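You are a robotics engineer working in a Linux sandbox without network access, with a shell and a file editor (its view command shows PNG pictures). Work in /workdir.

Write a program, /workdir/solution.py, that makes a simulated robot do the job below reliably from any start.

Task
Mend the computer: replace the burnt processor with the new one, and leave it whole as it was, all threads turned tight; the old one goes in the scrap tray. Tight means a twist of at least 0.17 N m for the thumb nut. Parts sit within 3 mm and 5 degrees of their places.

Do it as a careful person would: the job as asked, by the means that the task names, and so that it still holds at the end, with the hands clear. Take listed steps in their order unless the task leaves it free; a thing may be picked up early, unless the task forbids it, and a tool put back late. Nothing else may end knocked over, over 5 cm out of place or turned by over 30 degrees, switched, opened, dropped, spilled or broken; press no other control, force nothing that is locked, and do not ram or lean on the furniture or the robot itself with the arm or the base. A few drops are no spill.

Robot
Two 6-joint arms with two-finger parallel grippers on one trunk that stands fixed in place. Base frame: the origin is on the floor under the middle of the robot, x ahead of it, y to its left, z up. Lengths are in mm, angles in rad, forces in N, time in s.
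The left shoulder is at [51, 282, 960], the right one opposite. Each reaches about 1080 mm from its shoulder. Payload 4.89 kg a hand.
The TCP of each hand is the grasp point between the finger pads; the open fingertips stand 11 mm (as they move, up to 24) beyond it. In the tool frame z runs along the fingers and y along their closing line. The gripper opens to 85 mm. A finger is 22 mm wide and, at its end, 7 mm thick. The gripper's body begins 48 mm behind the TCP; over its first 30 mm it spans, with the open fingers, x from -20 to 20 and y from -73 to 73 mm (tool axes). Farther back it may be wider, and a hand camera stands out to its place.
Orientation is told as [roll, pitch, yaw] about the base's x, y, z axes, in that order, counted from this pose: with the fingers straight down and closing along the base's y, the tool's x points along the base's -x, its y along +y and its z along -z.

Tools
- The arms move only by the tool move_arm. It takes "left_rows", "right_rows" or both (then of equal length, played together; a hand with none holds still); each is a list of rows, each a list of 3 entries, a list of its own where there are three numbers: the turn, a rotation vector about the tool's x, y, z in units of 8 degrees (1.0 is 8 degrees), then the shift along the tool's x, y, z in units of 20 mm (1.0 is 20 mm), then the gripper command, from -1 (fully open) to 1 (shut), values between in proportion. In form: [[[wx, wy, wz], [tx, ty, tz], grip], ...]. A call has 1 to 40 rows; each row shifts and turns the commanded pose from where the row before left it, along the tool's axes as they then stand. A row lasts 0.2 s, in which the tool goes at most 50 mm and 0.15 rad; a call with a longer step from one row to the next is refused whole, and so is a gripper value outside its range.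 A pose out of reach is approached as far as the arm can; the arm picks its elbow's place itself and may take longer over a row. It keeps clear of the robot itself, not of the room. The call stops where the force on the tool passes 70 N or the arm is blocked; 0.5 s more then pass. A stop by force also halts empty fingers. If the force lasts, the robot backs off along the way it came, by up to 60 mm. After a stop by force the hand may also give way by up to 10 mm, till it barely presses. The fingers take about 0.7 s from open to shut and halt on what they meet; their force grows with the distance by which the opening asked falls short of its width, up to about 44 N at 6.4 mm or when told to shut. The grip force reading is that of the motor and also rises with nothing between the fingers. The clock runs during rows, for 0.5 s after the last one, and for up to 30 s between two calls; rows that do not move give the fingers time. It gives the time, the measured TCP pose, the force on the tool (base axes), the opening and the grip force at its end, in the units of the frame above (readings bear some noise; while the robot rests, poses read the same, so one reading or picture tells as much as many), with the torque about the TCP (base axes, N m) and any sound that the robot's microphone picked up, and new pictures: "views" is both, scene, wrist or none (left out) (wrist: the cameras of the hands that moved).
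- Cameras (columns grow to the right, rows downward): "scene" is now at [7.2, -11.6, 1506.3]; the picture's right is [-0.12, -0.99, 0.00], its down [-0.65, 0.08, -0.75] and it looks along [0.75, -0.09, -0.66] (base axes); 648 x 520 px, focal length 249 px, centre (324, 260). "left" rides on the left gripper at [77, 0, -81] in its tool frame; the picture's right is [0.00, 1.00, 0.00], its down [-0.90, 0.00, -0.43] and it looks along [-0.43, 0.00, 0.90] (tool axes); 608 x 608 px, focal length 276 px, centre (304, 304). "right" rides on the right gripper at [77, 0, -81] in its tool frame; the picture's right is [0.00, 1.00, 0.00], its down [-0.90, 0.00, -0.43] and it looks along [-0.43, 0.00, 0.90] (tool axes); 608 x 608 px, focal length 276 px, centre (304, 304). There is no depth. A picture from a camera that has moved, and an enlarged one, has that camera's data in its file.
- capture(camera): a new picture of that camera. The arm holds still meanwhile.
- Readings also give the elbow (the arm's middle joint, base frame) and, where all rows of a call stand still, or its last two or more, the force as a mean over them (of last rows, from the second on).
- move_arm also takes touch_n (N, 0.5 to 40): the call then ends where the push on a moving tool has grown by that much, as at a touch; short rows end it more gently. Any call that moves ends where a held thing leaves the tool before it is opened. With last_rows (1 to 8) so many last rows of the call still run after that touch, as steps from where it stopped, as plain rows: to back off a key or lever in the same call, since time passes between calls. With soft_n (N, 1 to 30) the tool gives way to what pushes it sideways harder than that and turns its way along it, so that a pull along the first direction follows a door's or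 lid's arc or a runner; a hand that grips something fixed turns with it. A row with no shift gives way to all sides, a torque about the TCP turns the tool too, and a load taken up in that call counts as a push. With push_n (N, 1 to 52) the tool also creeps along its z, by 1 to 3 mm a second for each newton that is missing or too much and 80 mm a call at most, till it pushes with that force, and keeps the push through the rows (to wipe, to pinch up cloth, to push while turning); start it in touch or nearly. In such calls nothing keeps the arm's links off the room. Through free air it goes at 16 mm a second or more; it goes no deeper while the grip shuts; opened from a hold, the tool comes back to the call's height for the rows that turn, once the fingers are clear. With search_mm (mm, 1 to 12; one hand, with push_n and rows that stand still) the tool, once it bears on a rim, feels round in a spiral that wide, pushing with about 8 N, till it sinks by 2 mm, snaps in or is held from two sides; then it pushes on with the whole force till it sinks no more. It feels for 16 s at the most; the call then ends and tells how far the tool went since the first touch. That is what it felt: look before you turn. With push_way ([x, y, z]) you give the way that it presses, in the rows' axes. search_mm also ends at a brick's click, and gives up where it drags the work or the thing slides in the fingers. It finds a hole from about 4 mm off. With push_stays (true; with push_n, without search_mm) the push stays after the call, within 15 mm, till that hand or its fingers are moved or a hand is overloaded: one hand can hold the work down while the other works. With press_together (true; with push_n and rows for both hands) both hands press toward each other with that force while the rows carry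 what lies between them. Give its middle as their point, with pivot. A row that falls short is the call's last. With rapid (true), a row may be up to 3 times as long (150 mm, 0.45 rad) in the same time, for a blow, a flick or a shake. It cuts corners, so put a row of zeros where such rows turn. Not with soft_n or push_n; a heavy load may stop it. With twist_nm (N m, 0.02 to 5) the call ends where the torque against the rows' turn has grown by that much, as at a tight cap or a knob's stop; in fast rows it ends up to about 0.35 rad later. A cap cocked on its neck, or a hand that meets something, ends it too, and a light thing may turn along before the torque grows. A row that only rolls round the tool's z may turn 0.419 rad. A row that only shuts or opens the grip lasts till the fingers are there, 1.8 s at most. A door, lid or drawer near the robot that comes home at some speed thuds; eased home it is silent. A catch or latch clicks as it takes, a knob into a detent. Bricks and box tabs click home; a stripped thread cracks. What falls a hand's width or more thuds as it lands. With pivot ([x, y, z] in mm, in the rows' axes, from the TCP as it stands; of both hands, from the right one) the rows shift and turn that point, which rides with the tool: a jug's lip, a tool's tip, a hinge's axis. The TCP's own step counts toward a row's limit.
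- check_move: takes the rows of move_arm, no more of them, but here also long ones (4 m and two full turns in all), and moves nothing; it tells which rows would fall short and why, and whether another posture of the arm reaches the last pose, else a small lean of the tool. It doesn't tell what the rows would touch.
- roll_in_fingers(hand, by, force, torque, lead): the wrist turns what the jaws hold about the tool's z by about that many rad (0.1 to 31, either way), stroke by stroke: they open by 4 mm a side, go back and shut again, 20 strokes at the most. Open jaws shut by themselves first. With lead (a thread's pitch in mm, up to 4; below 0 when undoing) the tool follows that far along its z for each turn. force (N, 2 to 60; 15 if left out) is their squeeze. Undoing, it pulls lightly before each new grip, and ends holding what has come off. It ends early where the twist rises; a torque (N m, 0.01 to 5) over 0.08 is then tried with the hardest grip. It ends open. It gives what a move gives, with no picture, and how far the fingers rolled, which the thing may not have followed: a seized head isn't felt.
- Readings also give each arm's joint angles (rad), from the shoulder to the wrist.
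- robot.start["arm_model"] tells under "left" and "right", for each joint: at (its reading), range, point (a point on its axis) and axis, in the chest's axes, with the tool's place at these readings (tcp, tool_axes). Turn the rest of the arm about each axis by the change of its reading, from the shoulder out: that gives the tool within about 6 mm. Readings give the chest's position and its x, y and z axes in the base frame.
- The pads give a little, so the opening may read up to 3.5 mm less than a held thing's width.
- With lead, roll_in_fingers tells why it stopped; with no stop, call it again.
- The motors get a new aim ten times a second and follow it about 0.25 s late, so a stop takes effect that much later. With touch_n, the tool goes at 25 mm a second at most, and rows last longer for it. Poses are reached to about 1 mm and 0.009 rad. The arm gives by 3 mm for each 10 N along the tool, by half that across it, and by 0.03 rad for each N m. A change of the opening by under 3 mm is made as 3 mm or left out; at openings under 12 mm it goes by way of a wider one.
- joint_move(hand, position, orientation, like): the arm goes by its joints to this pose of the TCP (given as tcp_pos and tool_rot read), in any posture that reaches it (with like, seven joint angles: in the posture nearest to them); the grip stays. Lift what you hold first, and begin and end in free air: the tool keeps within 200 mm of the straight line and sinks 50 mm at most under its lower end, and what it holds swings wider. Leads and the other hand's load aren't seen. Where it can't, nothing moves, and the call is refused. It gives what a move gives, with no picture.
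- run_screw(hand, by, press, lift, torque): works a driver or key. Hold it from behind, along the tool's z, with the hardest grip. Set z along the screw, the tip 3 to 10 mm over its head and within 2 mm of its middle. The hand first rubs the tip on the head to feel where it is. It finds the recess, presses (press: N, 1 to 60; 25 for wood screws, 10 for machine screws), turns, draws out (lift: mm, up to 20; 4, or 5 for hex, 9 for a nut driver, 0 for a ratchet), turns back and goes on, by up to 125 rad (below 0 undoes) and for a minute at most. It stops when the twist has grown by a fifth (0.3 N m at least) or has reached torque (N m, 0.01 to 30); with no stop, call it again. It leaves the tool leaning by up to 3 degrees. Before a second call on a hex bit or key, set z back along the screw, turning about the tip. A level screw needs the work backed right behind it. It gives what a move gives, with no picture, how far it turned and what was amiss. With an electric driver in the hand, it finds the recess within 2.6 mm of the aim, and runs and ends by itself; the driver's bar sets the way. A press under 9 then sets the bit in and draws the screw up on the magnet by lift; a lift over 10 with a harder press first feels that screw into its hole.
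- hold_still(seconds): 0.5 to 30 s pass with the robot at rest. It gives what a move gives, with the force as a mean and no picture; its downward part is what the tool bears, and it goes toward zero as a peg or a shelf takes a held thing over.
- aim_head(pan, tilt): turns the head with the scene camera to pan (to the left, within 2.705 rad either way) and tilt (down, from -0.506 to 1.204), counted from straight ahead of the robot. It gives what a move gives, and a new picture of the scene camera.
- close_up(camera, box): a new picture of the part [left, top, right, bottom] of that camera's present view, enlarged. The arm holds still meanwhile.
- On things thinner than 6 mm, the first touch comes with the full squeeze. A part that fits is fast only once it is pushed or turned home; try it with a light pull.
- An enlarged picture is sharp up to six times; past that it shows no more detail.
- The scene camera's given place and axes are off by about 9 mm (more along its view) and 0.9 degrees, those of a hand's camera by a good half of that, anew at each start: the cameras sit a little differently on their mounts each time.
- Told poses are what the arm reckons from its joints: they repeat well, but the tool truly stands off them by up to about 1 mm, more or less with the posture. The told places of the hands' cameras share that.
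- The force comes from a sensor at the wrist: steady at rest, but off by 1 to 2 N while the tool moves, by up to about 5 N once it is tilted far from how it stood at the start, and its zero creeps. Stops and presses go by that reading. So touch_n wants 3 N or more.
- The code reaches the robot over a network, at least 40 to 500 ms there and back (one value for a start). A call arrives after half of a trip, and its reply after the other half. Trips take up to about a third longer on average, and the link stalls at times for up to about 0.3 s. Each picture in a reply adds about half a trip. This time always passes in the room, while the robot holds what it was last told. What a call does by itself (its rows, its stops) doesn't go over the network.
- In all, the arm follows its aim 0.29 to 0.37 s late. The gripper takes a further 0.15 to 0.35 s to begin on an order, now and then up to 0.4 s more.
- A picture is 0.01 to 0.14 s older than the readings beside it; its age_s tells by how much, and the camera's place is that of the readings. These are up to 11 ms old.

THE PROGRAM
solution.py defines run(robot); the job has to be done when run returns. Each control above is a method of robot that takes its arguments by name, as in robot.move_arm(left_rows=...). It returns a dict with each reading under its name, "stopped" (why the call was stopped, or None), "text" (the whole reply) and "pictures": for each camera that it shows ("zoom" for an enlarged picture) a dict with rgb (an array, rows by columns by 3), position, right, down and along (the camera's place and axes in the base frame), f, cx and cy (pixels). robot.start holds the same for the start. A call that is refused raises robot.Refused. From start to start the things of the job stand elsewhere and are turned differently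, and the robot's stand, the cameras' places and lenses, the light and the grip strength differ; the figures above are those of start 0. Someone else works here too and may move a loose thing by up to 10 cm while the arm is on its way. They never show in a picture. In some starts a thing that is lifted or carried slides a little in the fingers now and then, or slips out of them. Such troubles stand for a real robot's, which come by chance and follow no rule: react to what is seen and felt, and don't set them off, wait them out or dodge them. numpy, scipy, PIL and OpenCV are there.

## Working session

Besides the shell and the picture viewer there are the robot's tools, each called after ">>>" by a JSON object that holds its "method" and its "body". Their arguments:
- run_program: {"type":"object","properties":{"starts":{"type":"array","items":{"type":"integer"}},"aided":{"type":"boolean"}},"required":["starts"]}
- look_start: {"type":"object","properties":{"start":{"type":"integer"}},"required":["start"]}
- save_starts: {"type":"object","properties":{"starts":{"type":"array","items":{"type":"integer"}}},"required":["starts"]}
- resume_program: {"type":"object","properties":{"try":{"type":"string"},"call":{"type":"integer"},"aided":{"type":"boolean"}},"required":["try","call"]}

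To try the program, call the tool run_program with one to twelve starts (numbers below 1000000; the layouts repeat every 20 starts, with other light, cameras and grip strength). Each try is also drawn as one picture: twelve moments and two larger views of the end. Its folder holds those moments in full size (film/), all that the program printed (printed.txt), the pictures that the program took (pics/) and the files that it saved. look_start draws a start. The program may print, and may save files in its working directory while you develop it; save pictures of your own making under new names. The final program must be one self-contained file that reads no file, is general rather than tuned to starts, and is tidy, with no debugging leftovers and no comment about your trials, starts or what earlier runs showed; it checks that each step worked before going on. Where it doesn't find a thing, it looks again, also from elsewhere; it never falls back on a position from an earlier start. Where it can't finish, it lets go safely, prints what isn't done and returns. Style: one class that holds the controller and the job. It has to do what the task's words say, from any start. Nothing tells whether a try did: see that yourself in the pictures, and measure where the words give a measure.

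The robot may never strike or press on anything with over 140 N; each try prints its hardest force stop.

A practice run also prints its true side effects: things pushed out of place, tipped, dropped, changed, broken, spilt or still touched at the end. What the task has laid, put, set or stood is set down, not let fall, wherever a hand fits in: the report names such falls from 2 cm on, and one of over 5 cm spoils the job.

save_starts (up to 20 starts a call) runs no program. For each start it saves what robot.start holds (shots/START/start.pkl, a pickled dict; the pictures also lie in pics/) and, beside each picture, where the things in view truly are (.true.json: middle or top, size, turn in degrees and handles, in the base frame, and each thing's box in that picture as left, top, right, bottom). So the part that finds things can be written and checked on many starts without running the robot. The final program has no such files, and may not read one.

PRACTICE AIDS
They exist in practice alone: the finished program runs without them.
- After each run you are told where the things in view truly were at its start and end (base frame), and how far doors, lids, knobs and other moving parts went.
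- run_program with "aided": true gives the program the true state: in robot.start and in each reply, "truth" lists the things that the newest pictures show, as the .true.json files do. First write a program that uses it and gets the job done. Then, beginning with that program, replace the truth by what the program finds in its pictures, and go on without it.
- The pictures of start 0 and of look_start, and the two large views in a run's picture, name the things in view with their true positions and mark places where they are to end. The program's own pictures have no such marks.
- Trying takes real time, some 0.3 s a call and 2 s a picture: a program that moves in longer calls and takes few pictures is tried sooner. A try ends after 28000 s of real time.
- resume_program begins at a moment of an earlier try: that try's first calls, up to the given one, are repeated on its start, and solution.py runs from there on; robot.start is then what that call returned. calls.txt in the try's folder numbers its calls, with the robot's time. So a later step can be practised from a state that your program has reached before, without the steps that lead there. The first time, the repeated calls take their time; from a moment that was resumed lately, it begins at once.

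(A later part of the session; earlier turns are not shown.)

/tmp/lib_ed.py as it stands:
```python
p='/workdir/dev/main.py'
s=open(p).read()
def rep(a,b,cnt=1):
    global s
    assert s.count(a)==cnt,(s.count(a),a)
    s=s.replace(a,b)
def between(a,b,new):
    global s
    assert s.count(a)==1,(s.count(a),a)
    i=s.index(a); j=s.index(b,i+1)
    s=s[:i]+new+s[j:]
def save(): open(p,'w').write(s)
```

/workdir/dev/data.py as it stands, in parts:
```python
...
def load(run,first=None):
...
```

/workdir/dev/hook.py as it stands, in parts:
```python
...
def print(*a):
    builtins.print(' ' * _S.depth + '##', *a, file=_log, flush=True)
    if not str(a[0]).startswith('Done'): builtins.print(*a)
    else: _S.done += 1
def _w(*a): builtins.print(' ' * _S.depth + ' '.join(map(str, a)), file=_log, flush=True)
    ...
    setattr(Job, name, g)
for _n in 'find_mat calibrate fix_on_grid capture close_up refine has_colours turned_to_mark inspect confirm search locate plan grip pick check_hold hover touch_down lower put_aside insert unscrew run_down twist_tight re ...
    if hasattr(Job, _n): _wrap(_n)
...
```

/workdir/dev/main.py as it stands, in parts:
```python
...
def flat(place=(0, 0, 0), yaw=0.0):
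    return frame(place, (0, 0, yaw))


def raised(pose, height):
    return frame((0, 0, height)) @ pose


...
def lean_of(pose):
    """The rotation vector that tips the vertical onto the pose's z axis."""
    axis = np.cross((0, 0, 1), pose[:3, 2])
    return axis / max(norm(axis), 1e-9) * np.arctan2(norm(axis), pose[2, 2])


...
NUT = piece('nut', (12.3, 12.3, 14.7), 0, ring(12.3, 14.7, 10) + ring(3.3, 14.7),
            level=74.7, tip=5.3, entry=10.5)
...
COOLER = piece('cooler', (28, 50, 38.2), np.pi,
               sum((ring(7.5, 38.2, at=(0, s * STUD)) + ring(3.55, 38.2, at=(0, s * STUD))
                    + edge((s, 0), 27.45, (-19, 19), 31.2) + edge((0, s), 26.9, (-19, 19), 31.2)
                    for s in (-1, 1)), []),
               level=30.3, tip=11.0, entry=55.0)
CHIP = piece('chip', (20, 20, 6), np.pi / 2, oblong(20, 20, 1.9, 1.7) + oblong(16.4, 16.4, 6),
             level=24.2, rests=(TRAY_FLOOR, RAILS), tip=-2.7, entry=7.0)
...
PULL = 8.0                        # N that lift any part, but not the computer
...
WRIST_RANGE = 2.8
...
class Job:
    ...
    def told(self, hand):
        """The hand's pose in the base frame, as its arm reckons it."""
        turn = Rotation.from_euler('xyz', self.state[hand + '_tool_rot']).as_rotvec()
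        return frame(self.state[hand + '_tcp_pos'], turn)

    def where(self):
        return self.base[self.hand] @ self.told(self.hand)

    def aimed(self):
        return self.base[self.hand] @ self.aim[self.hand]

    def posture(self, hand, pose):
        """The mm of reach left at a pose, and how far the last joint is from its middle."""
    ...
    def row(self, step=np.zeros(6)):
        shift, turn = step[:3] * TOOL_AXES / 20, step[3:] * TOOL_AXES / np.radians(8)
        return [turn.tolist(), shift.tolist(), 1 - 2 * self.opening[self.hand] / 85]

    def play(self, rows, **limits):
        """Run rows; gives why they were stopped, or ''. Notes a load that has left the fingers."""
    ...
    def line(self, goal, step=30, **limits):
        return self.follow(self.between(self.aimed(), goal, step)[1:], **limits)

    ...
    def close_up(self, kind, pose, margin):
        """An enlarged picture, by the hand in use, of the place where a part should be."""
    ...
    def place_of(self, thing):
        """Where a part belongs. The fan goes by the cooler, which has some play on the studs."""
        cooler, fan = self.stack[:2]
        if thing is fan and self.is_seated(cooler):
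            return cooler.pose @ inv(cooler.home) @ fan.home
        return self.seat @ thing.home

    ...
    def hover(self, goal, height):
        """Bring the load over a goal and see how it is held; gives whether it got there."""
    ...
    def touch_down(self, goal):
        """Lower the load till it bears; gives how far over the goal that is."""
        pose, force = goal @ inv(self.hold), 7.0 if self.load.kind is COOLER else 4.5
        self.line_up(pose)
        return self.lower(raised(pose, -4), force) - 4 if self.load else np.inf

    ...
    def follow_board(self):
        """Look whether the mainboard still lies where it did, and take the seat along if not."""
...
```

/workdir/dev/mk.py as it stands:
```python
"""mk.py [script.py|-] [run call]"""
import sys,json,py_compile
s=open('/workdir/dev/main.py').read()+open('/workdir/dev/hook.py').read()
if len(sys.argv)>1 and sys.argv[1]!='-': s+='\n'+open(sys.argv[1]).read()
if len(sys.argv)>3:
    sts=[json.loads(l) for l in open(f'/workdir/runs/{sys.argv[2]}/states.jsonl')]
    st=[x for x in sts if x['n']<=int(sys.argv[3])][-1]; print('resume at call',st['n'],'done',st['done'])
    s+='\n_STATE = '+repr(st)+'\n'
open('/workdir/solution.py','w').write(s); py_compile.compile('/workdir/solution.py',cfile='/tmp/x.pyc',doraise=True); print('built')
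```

View /workdir/runs/021_start19/film.png

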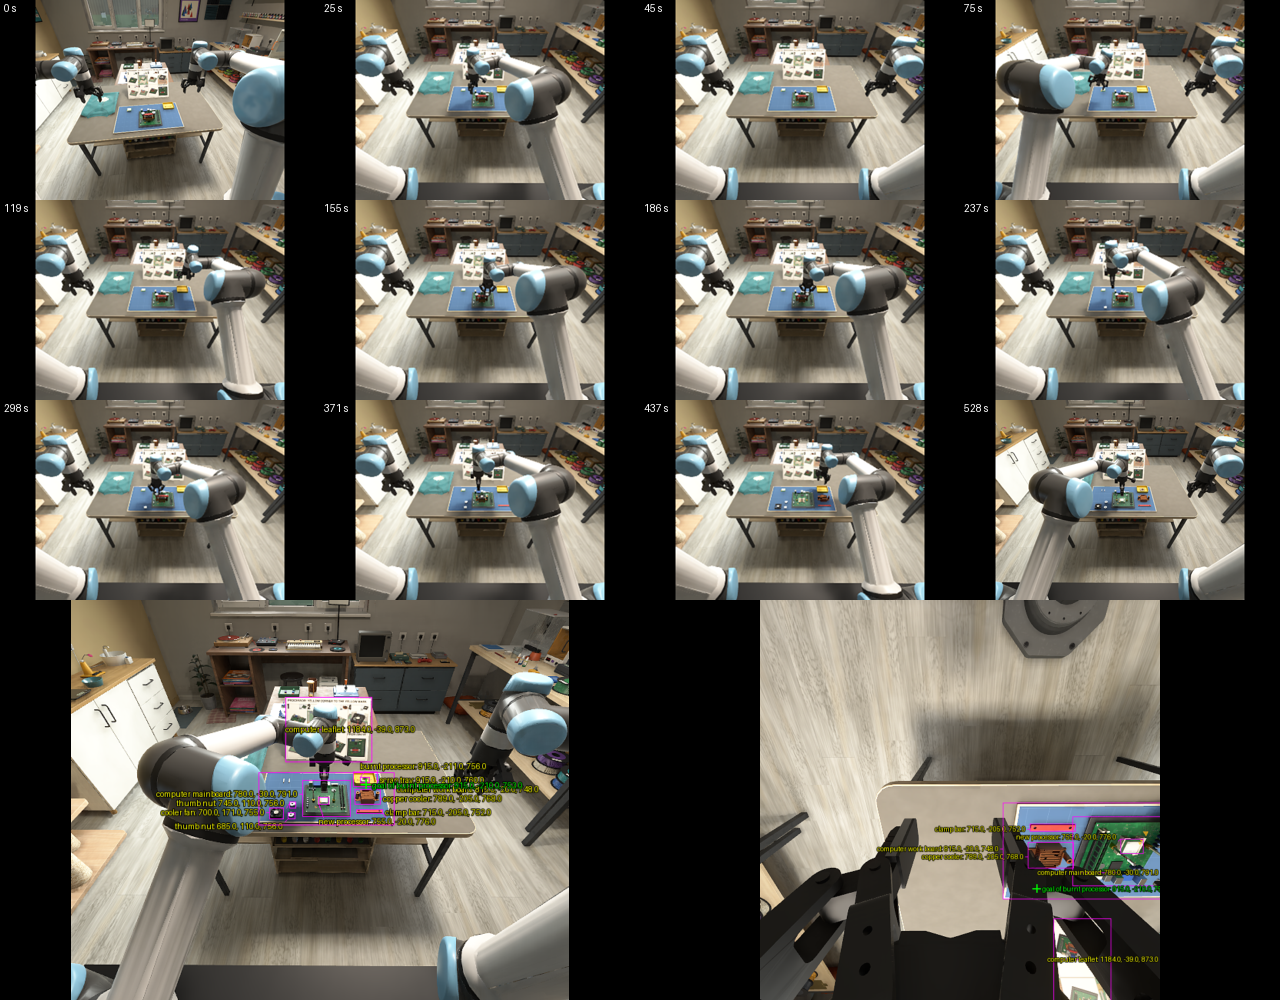

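```bash
cd /workdir; ls runs | head -12; ls runs/001*/pics | head -20
```

```text
002_start0
003_start0
004_start0
005_start0
006_start0
007_start0
007_start10
007_start15
007_start28
008_start0
009_start0
010_start0ls: cannot access 'runs/001*/pics': No such file or directory
```

```bash
cd /workdir; ls runs/002_start0/pics | head; cat > solution.py <<'EOF'
import numpy as np
def run(robot):
    r = robot.aim_head(pan=0, tilt=0.5)
    p = r['pictures']['scene']
    t = [t for t in r['truth'] if 'leaflet' in t['name']]
    print(t)
    c = np.array(t[0]['centre']) - p['position']
    z = c @ p['along']; u = p['cx'] + p['f'] * (c @ p['right']) / z; v = p['cy'] + p['f'] * (c @ p['down']) / z
    robot.close_up(camera='scene', box=[int(u - 58), int(v - 46), int(u + 58), int(v + 46)])
EOF
```

```text
000_left.json
000_left.png
000_right.json
000_right.png
000_scene.json
000_scene.png
001_scene.json
001_scene.png
002_zoom.json
002_zoom.png
```

>>> {"method": "resume_program", "body": {"try": "020_start19", "call": 3, "aided": true}}

```text
start 19: the program crashed; ended at 7 s after 1 calls; force stops 0; side effects: none; picture: runs/022_start19/film.png
truly, at the start (base frame, mm): new processor middle [905.0, 150.0, 760.0], turned -90.0 degrees; copper cooler middle [755.0, -20.0, 798.0], turned -90.0 degrees; cooler fan middle [755.0, -20.0, 811.0], turned -90.0 degrees; clamp bar middle [755.0, -20.0, 821.0], turned -90.0 degrees; thumb nut middle [755.0, 22.0, 831.0], turned -90.0 degrees; thumb nut middle [755.0, -62.0, 831.0], turned -90.0 degrees; retro scrap top [915.0, -210.0, 753.0], turned -90.0 degrees; scrap tray middle [915.0, -210.0, 760.0], turned -90.0 degrees; computer mainboard middle [780.0, -30.0, 791.0], turned -90.0 degrees
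truly, at the end (base frame, mm): new processor middle [905.0, 150.0, 760.0], turned -90.0 degrees; copper cooler middle [755.0, -20.0, 798.0], turned -90.0 degrees; cooler fan middle [755.0, -20.0, 811.0], turned -90.0 degrees; clamp bar middle [755.0, -20.0, 821.0], turned -90.0 degrees; thumb nut middle [755.0, 22.0, 831.0], turned -90.0 degrees; thumb nut middle [755.0, -62.0, 831.0], turned -90.0 degrees; retro scrap top [915.0, -210.0, 753.0], turned -90.0 degrees
[]
Traceback (most recent call last):
  File "solution.py", line 7, in run
    c = np.array(t[0]['centre']) - p['position']
                 ~^^^
IndexError: list index out of range
```

View /workdir/runs/002_start0/pics/002_zoom.png

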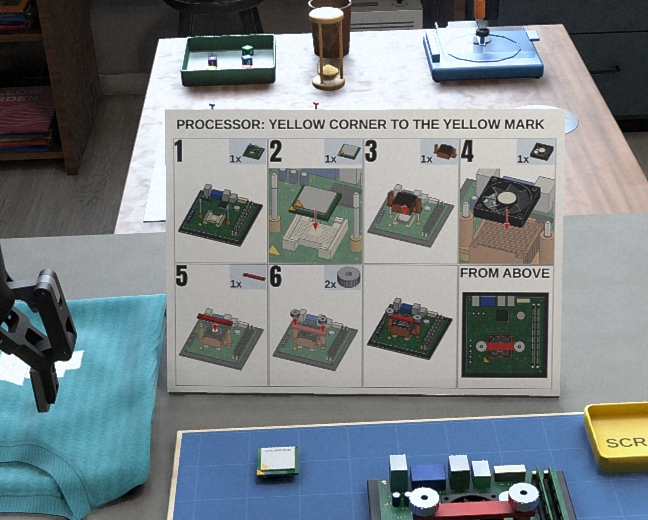

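```bash
cd /workdir; cat > /tmp/e1.py <<'EOF'
exec(open('/tmp/lib_ed.py').read())
between("""    def insert(self):""", """    # ---------------------------------------------------------------- threads""", '''    def feel_in(self, goal):
        """Feel round with a load that bears on the rim of its place; gives the height left."""
        self.play([self.row()] * 2, push_n=5, search_mm=2.5)
        self.aim[self.hand] = self.told(self.hand)
        return (self.where() @ self.hold - goal)[2, 3]

    def insert(self):
        """Lower the load into its place in the computer; gives whether it got there."""
        thing = self.load
        kind = thing.kind
        depth = 7.5 if kind is NUT else 3.0 if kind is CHIP else 1.8
        narrow = kind in (NUT, CHIP)
        for attempt in range(3):
            if attempt == 1:
                self.follow_board()
            goal = self.place_of(thing)
            if kind is NUT:
                goal = goal @ flat(yaw=WRIST_RANGE - self.posture(self.hand, goal @ inv(self.hold))[1])
            if self.load is None or not self.hover(goal, kind.entry + 10):
                break
            if norm(lean_of(self.hold)) > (0.08 if narrow else 0.3) or narrow and abs(self.hold[0, 3]) > 1.5:
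                break
            left = self.touch_down(goal)
            if self.load and depth <= left < kind.entry + 2:
                left = self.feel_in(goal)
            if self.load is None:
                break
            if -2.5 < left < depth:
                return True
            self.line(raised(self.aimed(), kind.entry + 10 - left), 4, touch_n=2 * PULL)
        return False

''')
save()
EOF
python3 /tmp/e1.py; sed -i "s/touch_down lower put_aside/touch_down feel_in lower put_aside/" dev/hook.py; grep -n "touch_down 39\|touch_down 8\." -B4 runs/020_start11/log.txt runs/020_start15/log.txt | cut -c1-230
```

```text
runs/020_start11/log.txt-743-  .335 t750 r n2 {'touch_n': 6} p[804.6, 31.8, 875.7] r[0.0, -0.004, 1.569] F[-0.3, 1.0, -2.6] Tz0.02 o56.0 
runs/020_start11/log.txt-744-   .336 t752 r n27 {'touch_n': 7.0} p[805.1, 31.4, 868.0] r[0.0, -0.004, 1.569] F[-0.9, 0.8, -3.4] Tz0.02 o56.0 row 5 (right hand): the force on the tool changed by as much as was asked; the 
runs/020_start11/log.txt-745-   .337 t754 r n24 {'touch_n': 7.0} p[805.2, 31.3, 852.9] r[0.0, -0.002, 1.569] F[-0.6, -0.4, -1.7] Tz0.06 o56.0 row 9 (right hand): the force on the tool changed by as much as was asked; the 
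runs/020_start11/log.txt-746-  < lower 43.22 at [-58.9 1.1 104.5 y89.9 l0.1,-0.1] goal [-59.6 1.0 61.3 y89.9 l0.3,-0.1]
runs/020_start11/log.txt:747: < touch_down 39.22 
--
runs/020_start15/log.txt-1078-  .472 t891 r n2 {'touch_n': 6} p[755.4, -161.9, 869.4] r[0.002, -0.002, 2.976] F[-1.1, -0.3, 0.0] Tz-0.02 o24.9 
runs/020_start15/log.txt-1079-   .473 t893 r n9 {'touch_n': 4.5} p[755.6, -161.7, 861.3] r[0.002, -0.002, 2.976] F[-0.9, 0.1, 0.4] Tz0.0 o24.9 row 6 (right hand): the force on the tool changed by as much as was asked; the 
runs/020_start15/log.txt-1080-   .474 t894 r n6 {'touch_n': 4.5} p[755.5, -161.7, 861.2] r[0.002, -0.002, 2.976] F[-1.1, -0.2, 0.7] Tz0.0 o24.9 row 3 (right hand): the force on the tool changed by as much as was asked; the 
runs/020_start15/log.txt-1081-  < lower 12.95 at [-59.2 -41.9 112.7 y170.5 l-0.1,0.2] goal [-59.8 -41.6 99.7 y170.4 l-0.2,0.2]
runs/020_start15/log.txt:1082: < touch_down 8.95 
--
runs/020_start15/log.txt-1092-  .480 t900 r n2 {'touch_n': 6} p[755.3, -161.9, 870.2] r[0.002, -0.002, 2.976] F[-0.6, 0.0, 0.4] Tz0.01 o24.9 
runs/020_start15/log.txt-1093-   .481 t902 r n9 {'touch_n': 4.5} p[755.5, -161.7, 861.2] r[0.002, -0.002, 2.976] F[-1.0, -0.2, 0.0] Tz-0.02 o24.9 row 6 (right hand): the force on the tool changed by as much as was asked; the 
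runs/020_start15/log.txt-1094-   .482 t903 r n6 {'touch_n': 4.5} p[755.4, -161.6, 861.2] r[0.002, -0.002, 2.976] F[-1.2, -0.2, 0.2] Tz0.0 o24.9 row 3 (right hand): the force on the tool changed by as much as was asked; the 
runs/020_start15/log.txt-1095-  < lower 12.87 at [-59.3 -41.8 112.7 y170.5 l-0.1,0.2] goal [-59.7 -41.6 99.8 y170.4 l-0.2,0.2]
runs/020_start15/log.txt:1096: < touch_down 8.87 
```

```bash
cd /workdir; cat > solution.py <<'EOF'
def run(robot):
    row = [[0, 0, 0], [0, 0, 0], 1]
    r = robot.move_arm(right_rows=[row] * 2, push_n=5, search_mm=2.5, views='wrist')
    print('\n'.join(l for l in r['text'].split('\n') if not l.startswith(('left', 'chest'))))
    print([t for t in r.get('truth', []) if 'copper' in t['name'] or 'main' in t['name'] or 'nut' in t['name']])
EOF
```

```text
(no output)
```

>>> {"method": "resume_program", "body": {"try": "020_start11", "call": 337, "aided": true}}

```text
start 11: the program ran to its end; ended at 761 s after 1 calls; force stops 0; side effects: retro sink is still touched; picture: runs/023_start11/film.png
truly, at the start (base frame, mm): new processor middle [955.0, 200.0, 760.0], turned -90.0 degrees; copper cooler middle [805.0, 30.0, 798.0], turned -90.0 degrees; cooler fan middle [805.0, 30.0, 811.0], turned -90.0 degrees; clamp bar middle [805.0, 30.0, 821.0], turned -90.0 degrees; thumb nut middle [805.0, 72.0, 831.0], turned -90.0 degrees; thumb nut middle [805.0, -12.0, 831.0], turned -90.0 degrees; retro scrap top [965.0, -160.0, 753.0], turned -90.0 degrees; computer mainboard middle [830.0, 20.0, 791.0], turned -90.0 degrees
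truly, at the end (base frame, mm): new processor middle [806.0, 30.0, 776.0], turned -90.0 degrees; copper cooler middle [805.0, 31.0, 798.0], turned -91.0 degrees; cooler fan middle [854.0, 266.0, 755.0], turned -90.0 degrees; clamp bar middle [795.0, 190.0, 752.0], turned -90.0 degrees; thumb nut middle [735.0, 160.0, 756.0], turned -147.0 degrees; thumb nut middle [734.0, -125.0, 756.0], turned 178.0 degrees; burnt processor middle [965.0, -159.0, 756.0], turned 180.0 degrees; retro scrap top [965.0, -160.0, 753.0], turned -90.0 degrees; computer mainboard middle [830.0, 20.0, 791.0], turned -90.0 degrees; computer work board middle [865.0, 30.0, 748.0], turned -90.0 degrees; scrap tray middle [965.0, -160.0, 760.0], turned -90.0 degrees; computer leaflet middle [1193.0, 60.0, 873.0], turned -90.0 degrees
t: 761.0
right_tcp_pos: [804.8, 31.1, 814.4]
right_tool_rot: [0.009, -0.003, 1.562]
right_ft_force: [-0.9, 0.6, -1.0]
right_mean force: [-0.45, -0.28, -0.84]
right_wrist_torque: [-0.18, -0.06, 0.02]
right_opening: 56.0
right_grip_force: 37.4
right_joint angles: [0.389, 1.108, 0.0, 0.7, 1.803, 1.566, -1.173]
right_elbow: [410.2, -269.1, 1148.9]
right joints allow a turn about the tool's z of: [4.189, -1.745]
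the right tool went since the first touch: [-0.2, -0.2, -38.3]
head pan, tilt: [0.002, 0.75]
stopped in row 2 (right hand): it sank and bears again, or is held from two sides; the commanded pose is now the measured one
[{'name': 'copper cooler', 'centre': [805.0, 31.0, 798.0], 'size': [100.0, 56.0, 38.0], 'yaw': -91.0, 'tilt': 0, 'foot_top_z': [779.0, 818.0]}, {'name': 'thumb nut', 'centre': [735.0, 160.0, 756.0], 'size': [25.0, 24.0, 15.0], 'yaw': -147.0, 'tilt': 0, 'foot_top_z': [749.0, 764.0]}, {'name': 'thumb nut', 'centre': [734.0, -125.0, 756.0], 'size': [25.0, 24.0, 15.0], 'yaw': 178.0, 'tilt': 0, 'foot_top_z': [749.0, 764.0]}, {'name': 'computer mainboard', 'centre': [830.0, 20.0, 791.0], 'size': [190.0, 190.0, 85.0], 'yaw': -90.0, 'tilt': 0, 'foot_top_z': [749.0, 834.0]}]
```

>>> {"method": "resume_program", "body": {"try": "020_start15", "call": 474, "aided": true}}

```text
start 15: the program ran to its end; ended at 898 s after 1 calls; force stops 0; side effects: retro nut1 is still touched; picture: runs/024_start15/film.png
truly, at the start (base frame, mm): new processor middle [905.0, 50.0, 760.0], turned -90.0 degrees; copper cooler middle [755.0, -120.0, 798.0], turned -90.0 degrees; cooler fan middle [755.0, -120.0, 811.0], turned -90.0 degrees; clamp bar middle [755.0, -120.0, 821.0], turned -90.0 degrees; thumb nut middle [755.0, -78.0, 831.0], turned -90.0 degrees; thumb nut middle [755.0, -162.0, 831.0], turned -90.0 degrees; retro scrap top [915.0, -310.0, 753.0], turned -90.0 degrees; computer mainboard middle [780.0, -130.0, 791.0], turned -90.0 degrees; scrap tray middle [915.0, -310.0, 760.0], turned -90.0 degrees; computer work board middle [815.0, -120.0, 748.0], turned -90.0 degrees
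truly, at the end (base frame, mm): new processor middle [754.0, -120.0, 776.0], turned -90.0 degrees; copper cooler middle [754.0, -119.0, 798.0], turned -90.0 degrees; cooler fan middle [755.0, -119.0, 811.0], turned -90.0 degrees; clamp bar middle [754.0, -120.0, 821.0], turned -90.0 degrees; thumb nut middle [755.0, -78.0, 831.0], turned -12.0 degrees; thumb nut middle [755.0, -162.0, 837.0], turned -97.0 degrees; burnt processor middle [915.0, -310.0, 756.0], turned 180.0 degrees; retro scrap top [915.0, -310.0, 753.0], turned -90.0 degrees; computer mainboard middle [780.0, -130.0, 791.0], turned -90.0 degrees; computer work board middle [815.0, -120.0, 748.0], turned -90.0 degrees; scrap tray middle [915.0, -310.0, 760.0], turned -90.0 degrees; computer leaflet middle [1173.0, -142.0, 873.0], turned -79.0 degrees
t: 898.3
right_tcp_pos: [754.8, -161.4, 858.1]
right_tool_rot: [-0.002, -0.005, 2.976]
right_ft_force: [0.1, -0.1, 1.0]
right_mean force: [-0.77, 0.18, 4.53]
right_wrist_torque: [0.01, 0.0, -0.01]
right_opening: 24.9
right_grip_force: 44.0
right_joint angles: [0.173, 0.723, 0.0, 1.321, 2.039, 1.567, -2.801]
right_elbow: [335.2, -365.0, 1279.1]
right joints allow a turn about the tool's z of: [5.76, -0.175]
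the right tool went since the first touch: [-0.4, 0.1, -2.3]
head pan, tilt: [0.0, 0.75]
stopped in row 2 (right hand): it sank and bears again, or is held from two sides; the commanded pose is now the measured one
[{'name': 'copper cooler', 'centre': [754.0, -119.0, 798.0], 'size': [100.0, 56.0, 38.0], 'yaw': -90.0, 'tilt': 0, 'foot_top_z': [779.0, 818.0]}, {'name': 'thumb nut', 'centre': [755.0, -78.0, 831.0], 'size': [25.0, 24.0, 15.0], 'yaw': -12.0, 'tilt': 0, 'foot_top_z': [824.0, 839.0]}, {'name': 'thumb nut', 'centre': [755.0, -162.0, 837.0], 'size': [25.0, 24.0, 15.0], 'yaw': -97.0, 'tilt': 0, 'foot_top_z': [830.0, 845.0]}, {'name': 'computer mainboard', 'centre': [780.0, -130.0, 791.0], 'size': [190.0, 190.0, 85.0], 'yaw': -90.0, 'tilt': 0, 'foot_top_z': [749.0, 834.0]}]
```

```bash
cd /workdir; grep -v "close_up\|refine\|turned_to" runs/020_start19/log.txt | awk '/^ *\.40[1-9] /{f=1} /^ *\.42[4-9] /{f=0} f' | cut -c1-210; grep -h -B3 -A1 "slipped" runs/014_*/log.txt | cut -c1-220
```

```text
   .401 t716 l n7 {'touch_n': 4.0} p[700.4, 171.6, 775.4] r[-0.002, 0.004, -1.569] F[0.6, 0.2, 1.5] Tz0.0 o60.8 
  < lower -0.48 at [-114.3 191.9 26.6 y-89.9 l0.3,0.1] goal [-114.4 191.1 27.1 y-90.0 l0.0,0.0]
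  .402 t718 l n1  p[700.5, 171.6, 775.7] r[-0.002, 0.004, -1.569] F[0.3, 0.2, 1.6] Tz0.0 o50.0 
 < grip True hold [1.0 0.0 -26.9 y89.9 l0.1,-0.3]
 .403 t719 l n2 {'touch_n': 8.0} p[700.5, 171.6, 781.8] r[0.0, 0.004, -1.569] F[0.6, 0.4, 0.8] Tz-0.01 o50.0 
< pick True 
> insert
 > hover [-60.1 1.1 55.8 y-0.5 l0.0,0.0] 16.00
  .404 t720 l n2  p[701.2, 171.3, 821.4] r[-0.002, 0.004, -1.569] F[0.1, 0.1, 1.0] Tz-0.02 o44.8 
  .405 t721 l n8  p[701.9, 168.6, 820.9] r[-0.002, 0.004, -1.569] F[0.2, -0.3, 1.1] Tz0.0 o7.6 row 1 (left hand): the held thing left the tool; the commanded pose is now the 
  .406 t722 l n1  p[701.9, 168.6, 821.1] r[-0.002, 0.004, -1.569] F[0.1, -0.1, 1.3] Tz0.0 o0.0 
  ## The fan has slipped out of the fingers.
  .407 t723 l n1  p[701.9, 168.6, 821.1] r[-0.002, 0.004, -1.569] F[0.2, -0.1, 1.0] Tz0.0 o61.2 
 < hover False 
< insert False 
> locate fan
 > inspect fan fan 2
  .408 t724 l n1  p[701.4, 168.6, 836.3] r[-0.002, 0.004, -1.569] F[0.2, -0.1, 1.0] Tz-0.02 o61.2 
  .409 t726 l n4  p[701.3, 140.6, 905.1] r[-0.002, 0.004, -1.569] F[0.7, 0.4, 0.5] Tz-0.02 o61.2 
   < has_colours False 
   < has_colours False 
   < has_colours False 
   < has_colours False 
  < recognise (<fan [-113.6 190.8 0.0 y0.0 l0.0,0.0] 1.00>,<fan_side [-127.1 195.6 16.0 y-90.8 l0.0,0.0] 0.70>) 
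  < confirm False fan[-112.9 188.1 45.4 y-0.0 l0.0,0.0]TRUE[-114.4 191.0 0..12 y0 t0]
  .411 t733 l n23  p[700.6, 197.3, 858.8] r[0.002, 0.0, 1.572] F[0.5, 0.1, 1.4] Tz0.0 o61.2 
   < has_colours False 
   < has_colours False 
   < has_colours False 
  < recognise (<fan [-113.9 191.1 0.0 y0.0 l0.0,0.0] 1.00>,<fan [-113.9 191.1 0.0 y0.0 l0.0,0.0] 1.00>,<fan_side [-141.5 184.9 11.6 y-93.3 l14.3,4.6] 0.62>) 
  < confirm True fan[-113.8 191.0 0.0 y-0.0 l0.0,0.0]TRUE[-114.4 191.0 0..12 y0 t0]
 < inspect True fan[-113.8 191.0 0.0 y-0.0 l0.0,0.0]TRUE[-114.4 191.0 0..12 y0 t0]
< locate None 
< plan (left,[0.0 0.0 27.1 y90.0 l0.0,0.0]) 
> pick fan left [0.0 0.0 27.1 y90.0 l0.0,0.0]
 > grip fan left [0.0 0.0 27.1 y90.0 l0.0,0.0] None
  .413 t737 l n3  p[701.4, 170.6, 812.5] r[0.002, -0.002, 1.569] F[0.3, 0.4, 1.4] Tz0.0 o61.2 
  .414 t738 l n4 {'touch_n': 6} p[701.0, 170.8, 795.7] r[0.002, -0.002, 1.569] F[0.1, 0.2, 1.4] Tz0.0 o61.2 
  < confirm True fan[-113.7 191.1 0.0 y0.0 l0.0,0.0]TRUE[-114.4 191.0 0..12 y0 t0]
  .416 t740 l n2 {'touch_n': 6} p[701.1, 171.0, 792.6] r[0.002, -0.002, 1.571] F[0.1, 0.5, 1.2] Tz0.0 o61.2 
   .417 t742 l n7 {'touch_n': 4.0} p[701.4, 170.6, 776.0] r[0.004, -0.002, 1.569] F[0.5, 0.2, 1.2] Tz0.0 o61.2 
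  < lower 0.11 at [-113.3 190.9 27.2 y89.8 l0.1,0.2] goal [-113.7 191.1 27.1 y90.0 l0.0,0.0]
  .418 t744 l n1  p[701.4, 170.6, 776.2] r[0.004, -0.002, 1.569] F[0.5, 0.0, 1.4] Tz0.01 o50.0 
 < grip True hold [0.1 0.0 -27.4 y-89.8 l-0.2,0.1]
 .419 t745 l n2 {'touch_n': 8.0} p[701.3, 170.7, 782.1] r[0.002, -0.002, 1.569] F[0.0, -0.2, 0.8] Tz-0.01 o50.0 
< pick True 
> insert
 > hover [-60.1 1.1 55.8 y-0.5 l0.0,0.0] 16.00
  .420 t746 l n2  p[700.9, 170.6, 821.5] r[0.004, -0.002, 1.571] F[0.2, -0.3, 0.5] Tz-0.02 o50.0 
  .421 t748 l n8  p[754.9, -19.3, 873.4] r[0.004, -0.003, 1.562] F[0.5, 0.0, 1.1] Tz-0.01 o50.0 
  .422 t750 l n6 {'touch_n': 6} p[754.8, -19.7, 848.4] r[0.004, -0.003, 1.562] F[0.2, 0.1, 1.4] Tz0.0 o50.0 
  < check_hold None hold [0.3 -0.1 -27.7 y-89.8 l-0.2,0.1] at [-60.1 0.9 71.8 y-0.4 l0.1,-0.0]TRUE[-60.4 1.0 72..85 y0 t0]
 < hover True 
 > touch_down [-60.1 1.1 55.8 y-0.5 l0.0,0.0]
  .248 t565 r n3  p[804.6, 30.0, 864.7] r[0.002, 0.002, 1.571] F[-0.3, 0.3, 0.0] Tz0.01 o40.0 
  .249 t568 r n12  p[959.6, -159.4, 817.9] r[-0.002, -0.192, 0.0] F[-0.3, 0.0, 0.5] Tz0.0 o3.9 row 12 (right hand): the held thing left the tool; the commanded pose is now th
  .250 t570 r n1  p[959.6, -159.4, 817.9] r[-0.003, -0.194, 0.0] F[-0.2, -0.4, 0.4] Tz0.01 o0.0 
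  ## The burnt processor has slipped out of the fingers.
  .251 t571 r n1  p[959.6, -159.4, 817.9] r[-0.002, -0.194, 0.0] F[-0.4, -0.2, 0.7] Tz0.0 o50.7 
--
 > hover [-70.0 130.0 0.0 y-0.1 l0.0,0.0] 17
  .171 t411 r n23  p[744.1, 110.0, 822.7] r[-0.002, 0.0, 0.007] F[0.0, -0.5, -0.1] Tz0.01 o0.0 row 23 (right hand): the held thing left the tool; the commanded pose is now th
  .172 t412 r n1  p[744.1, 109.9, 822.6] r[-0.002, 0.0, 0.007] F[0.0, -0.5, 0.1] Tz0.01 o0.0 
  ## The first nut has slipped out of the fingers.
  .173 t414 r n1  p[744.1, 110.0, 822.6] r[-0.002, 0.0, 0.007] F[0.0, -0.4, -0.2] Tz0.01 o36.0 
--
  .113 t281 r n1  p[755.3, -112.1, 874.6] r[0.0, -0.002, 3.039] F[0.1, 0.1, -0.6] Tz-0.05 o24.1 
  .114 t285 r n22  p[712.7, -7.8, 877.2] r[-0.002, 0.005, 1.19] F[0.1, -0.2, 0.0] Tz-0.01 o0.0 row 14 (right hand): the held thing left the tool; the commanded pose is now th
  .115 t286 r n1  p[712.6, -7.7, 877.4] r[0.0, 0.006, 1.193] F[0.2, -0.2, 0.0] Tz0.0 o0.0 
  ## The second nut has slipped out of the fingers.
  .116 t288 r n1  p[712.6, -7.7, 877.3] r[0.0, 0.006, 1.193] F[0.1, -0.2, 0.0] Tz-0.01 o36.0 
--
  .150 t358 r n1  p[755.5, -27.2, 882.2] r[0.005, 0.0, 0.408] F[0.7, -0.6, -15.1] Tz-0.03 o24.8 
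  .151 t361 r n9  p[684.8, 59.5, 826.0] r[-0.007, -0.007, -0.78] F[0.2, -0.9, -0.1] Tz-0.01 o0.0 row 9 (right hand): the held thing left the tool; the commanded pose is now the
  .152 t362 r n1  p[684.8, 59.8, 825.9] r[-0.007, -0.005, -0.778] F[0.0, -0.4, -0.2] Tz-0.01 o0.0 
  ## The second nut has slipped out of the fingers.
  .153 t364 r n1  p[684.8, 59.8, 825.9] r[-0.007, -0.005, -0.778] F[-0.2, -0.4, 0.0] Tz-0.01 o36.0 
--
  .306 t709 r n12  p[916.7, -259.9, 817.1] r[-0.004, 0.0, 0.007] F[-0.4, 0.3, -0.4] Tz-0.03 o29.6 
  .307 t710 r n2 {'touch_n': 6} p[916.8, -259.9, 816.1] r[-0.004, 0.001, 0.005] F[-0.5, -0.4, -0.4] Tz-0.01 o0.0 row 1 (right hand): the held thing left the tool; the commanded pose is now the
  .308 t711 r n1  p[916.8, -259.8, 816.1] r[-0.003, 0.002, 0.007] F[-0.3, -0.2, -0.4] Tz-0.02 o0.0 
  ## The burnt processor has slipped out of the fingers.
  .309 t713 r n1  p[916.7, -259.8, 816.1] r[-0.003, 0.002, 0.007] F[-0.3, -0.2, -0.3] Tz-0.01 o50.8 
--
  .532 t1196 r n1  p[709.8, -55.6, 877.8] r[0.155, 0.311, -3.135] F[2.6, -1.8, -16.3] Tz0.01 o24.4 
  .533 t1200 r n13  p[695.2, -144.7, 850.4] r[0.174, 0.403, 1.581] F[0.7, 25.3, 35.5] Tz0.02 o25.2 
  .534 t1202 r n6 {'touch_n': 6} p[697.8, -148.5, 856.7] r[0.164, 0.408, 1.58] F[-1.2, -9.2, 2.7] Tz-0.04 o0.0 row 2 (right hand): the force on the tool changed by as much as was asked; the 
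  ## The second nut has slipped out of the fingers.
  .535 t1205 r n1  p[698.4, -148.3, 857.1] r[0.164, 0.408, 1.58] F[0.7, -0.5, -0.9] Tz-0.07 o36.0 
--
  < check_hold None hold [0.6 -1.1 -34.1 y-0.0 l-5.0,-4.7] at [-101.2 13.9 96.9 y179.0 l5.8,4.6]
  .550 t1233 r n1  p[714.9, -58.4, 881.1] r[-0.01, -0.002, 3.122] F[1.3, -1.2, -15.5] Tz-0.06 o24.1 
  .551 t1235 r n1  p[715.0, -54.7, 886.1] r[0.089, 0.082, 3.124] F[2.8, -2.1, 0.9] Tz-0.02 o0.0 
  ## The second nut has slipped out of the fingers.
  .552 t1237 r n1  p[714.4, -55.9, 878.7] r[0.084, 0.077, 3.126] F[0.7, -0.4, -0.7] Tz-0.01 o36.0 
--
   < close_up v567 
  < check_hold None hold [1.1 -1.0 -34.1 y179.5 l-4.5,-6.0] at [-104.5 15.4 99.2 y-0.9 l4.7,6.1]
  .568 t1269 r n1  p[714.9, -56.5, 883.0] r[0.084, 0.11, 3.136] F[1.3, -1.2, 0.4] Tz-0.04 o0.0 
  ## The second nut has slipped out of the fingers.
  .569 t1271 r n1  p[714.2, -58.8, 875.9] r[0.089, 0.107, 3.135] F[0.6, -0.3, -0.8] Tz-0.02 o36.0 
--
  .581 t1294 r n1  p[709.4, -54.0, 879.1] r[0.01, 0.004, -0.012] F[1.5, -1.4, -15.5] Tz-0.02 o24.1 
  .582 t1300 r n23  p[713.7, -57.2, 880.9] r[0.009, -0.005, 3.124] F[0.3, -0.4, -0.8] Tz0.0 o0.0 row 23 (right hand): the held thing left the tool; the commanded pose is now th
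  .583 t1301 r n1  p[713.6, -57.2, 880.8] r[0.009, -0.005, 3.124] F[0.0, -0.1, -0.3] Tz0.0 o0.0 
  ## The second nut has slipped out of the fingers.
  .584 t1303 r n1  p[713.6, -57.2, 880.9] r[0.009, -0.005, 3.124] F[0.1, 0.1, -0.6] Tz0.0 o36.0 
--
  .612 t1362 r n1  p[703.2, -46.8, 884.0] r[0.007, 0.002, -0.023] F[2.6, -1.3, -15.5] Tz-0.05 o24.4 
  .613 t1368 r n22  p[730.0, -126.1, 881.8] r[0.009, 0.009, 3.037] F[0.2, -0.5, -0.9] Tz-0.02 o0.0 row 22 (right hand): the held thing left the tool; the commanded pose is now th
  .614 t1369 r n1  p[729.7, -126.0, 882.1] r[0.011, 0.007, 3.035] F[0.2, -0.7, -0.9] Tz-0.02 o0.0 
  ## The second nut has slipped out of the fingers.
  .615 t1371 r n1  p[729.7, -126.0, 882.1] r[0.009, 0.007, 3.035] F[0.1, -0.6, -0.9] Tz-0.02 o36.0 
--
 > hover [-115.0 -215.0 0.0 y131.8 l0.0,0.0] 17
  .674 t1483 r n35  p[788.8, -187.9, 867.5] r[0.009, -0.384, 0.684] F[-0.6, -0.6, -1.6] Tz-0.04 o0.0 row 18 (right hand): the held thing left the tool; the commanded pose is now th
  .675 t1484 r n1  p[788.7, -188.0, 867.2] r[0.009, -0.38, 0.684] F[-0.7, -0.6, -1.3] Tz-0.03 o0.0 
  ## The second nut has slipped out of the fingers.
  .676 t1486 r n1  p[788.7, -188.0, 867.2] r[0.009, -0.38, 0.684] F[-0.6, -0.6, -1.4] Tz-0.03 o36.0 
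--
 > hover [-64.5 -105.5 74.7 y169.5 l-0.3,-0.0] 20.50
  .688 t1515 r n34  p[750.2, -174.3, 877.2] r[0.0, 0.012, 2.958] F[0.3, 0.0, -0.9] Tz-0.01 o0.0 row 34 (right hand): the held thing left the tool; the commanded pose is now th
  .689 t1516 r n1  p[750.2, -174.3, 877.2] r[0.0, 0.01, 2.957] F[0.4, 0.0, -0.8] Tz-0.02 o0.0 
  ## The second nut has slipped out of the fingers.
  .690 t1518 r n1  p[750.2, -174.3, 877.2] r[0.0, 0.01, 2.957] F[0.4, 0.0, -0.8] Tz-0.02 o36.0 
--
  .720 t1580 r n1  p[748.5, -169.9, 885.0] r[-0.004, -0.002, -2.54] F[2.1, -0.8, -15.1] Tz-0.06 o25.6 
  .721 t1588 r n39  p[783.3, -229.1, 882.2] r[-0.012, 0.004, 1.998] F[0.3, -0.1, -0.6] Tz-0.04 o0.0 row 33 (right hand): the held thing left the tool; the commanded pose is now th
  .722 t1589 r n1  p[783.4, -229.2, 882.0] r[-0.012, 0.003, 1.995] F[0.4, 0.0, -0.7] Tz-0.03 o0.0 
  ## The second nut has slipped out of the fingers.
  .723 t1591 r n1  p[783.3, -229.2, 882.0] r[-0.012, 0.003, 1.995] F[0.3, -0.2, -0.7] Tz-0.03 o36.0 
--
  < check_hold None hold [3.1 0.7 -37.2 y135.1 l4.1,-13.4] at [-27.5 -170.1 92.8 y-61.0 l0.4,7.6]
  .745 t1632 r n1  p[787.2, -241.6, 884.0] r[-0.04, 0.108, 2.857] F[0.9, -0.4, -0.5] Tz-0.02 o0.0 row 1 (right hand): the held thing left the tool; the commanded pose is now the
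  .746 t1633 r n1  p[787.2, -241.6, 884.1] r[-0.039, 0.108, 2.857] F[0.1, -0.5, -0.8] Tz-0.02 o0.0 
  ## The second nut has slipped out of the fingers.
  .747 t1635 r n1  p[787.2, -241.6, 884.1] r[-0.039, 0.108, 2.857] F[0.4, -0.7, -0.8] Tz-0.01 o36.0 
```

```bash
cd /workdir; cat > dev/drop.py <<'EOF'
_P_DROP, _MAX_DROPS = 0.2, 3
def _script(j):
    rng = np.random.default_rng(int(abs(sum(j.robot.start['left_tcp_pos']) + 7 * sum(j.robot.start['right_tcp_pos'])) * 10) + int(j.lens['left'].f * 100))
    real, drops = j.play, []
    def play(rows, **limits):
        names = [f.name for f in _tb.extract_stack()]
        if j.load and 'travel' in names and len(rows) > 4 and not limits and len(drops) < _MAX_DROPS and j.load not in drops and rng.random() < _P_DROP * (0.4 if j.load.kind is COOLER else 1):
            drops.append(j.load)
            k = int(rng.integers(4, len(rows) + 1))
            wide = 1 - 2 * (2 * j.load.kind.size[0] + 9) / 85
            rows = [[r[0], r[1], wide if i >= k - 4 else r[2]] for i, r in enumerate(rows[:k])]
            _w('## TEST DROP', j.load.name, 'row', k)
            j.state = j.robot.move_arm(**{j.hand + '_rows': rows})
            j.state = j.robot.move_arm(**{j.hand + '_rows': [[[0, 0, 0], [0, 0, 0], wide]]})
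            return real([j.row()]) or 'stopped'
        return real(rows, **limits)
    j.play = play
    j.run()
EOF
sed -i 's/j.load not in drops/all(j.load is not d for d in drops)/' dev/drop.py; python3 dev/mk.py dev/drop.py
```

```text
built
```

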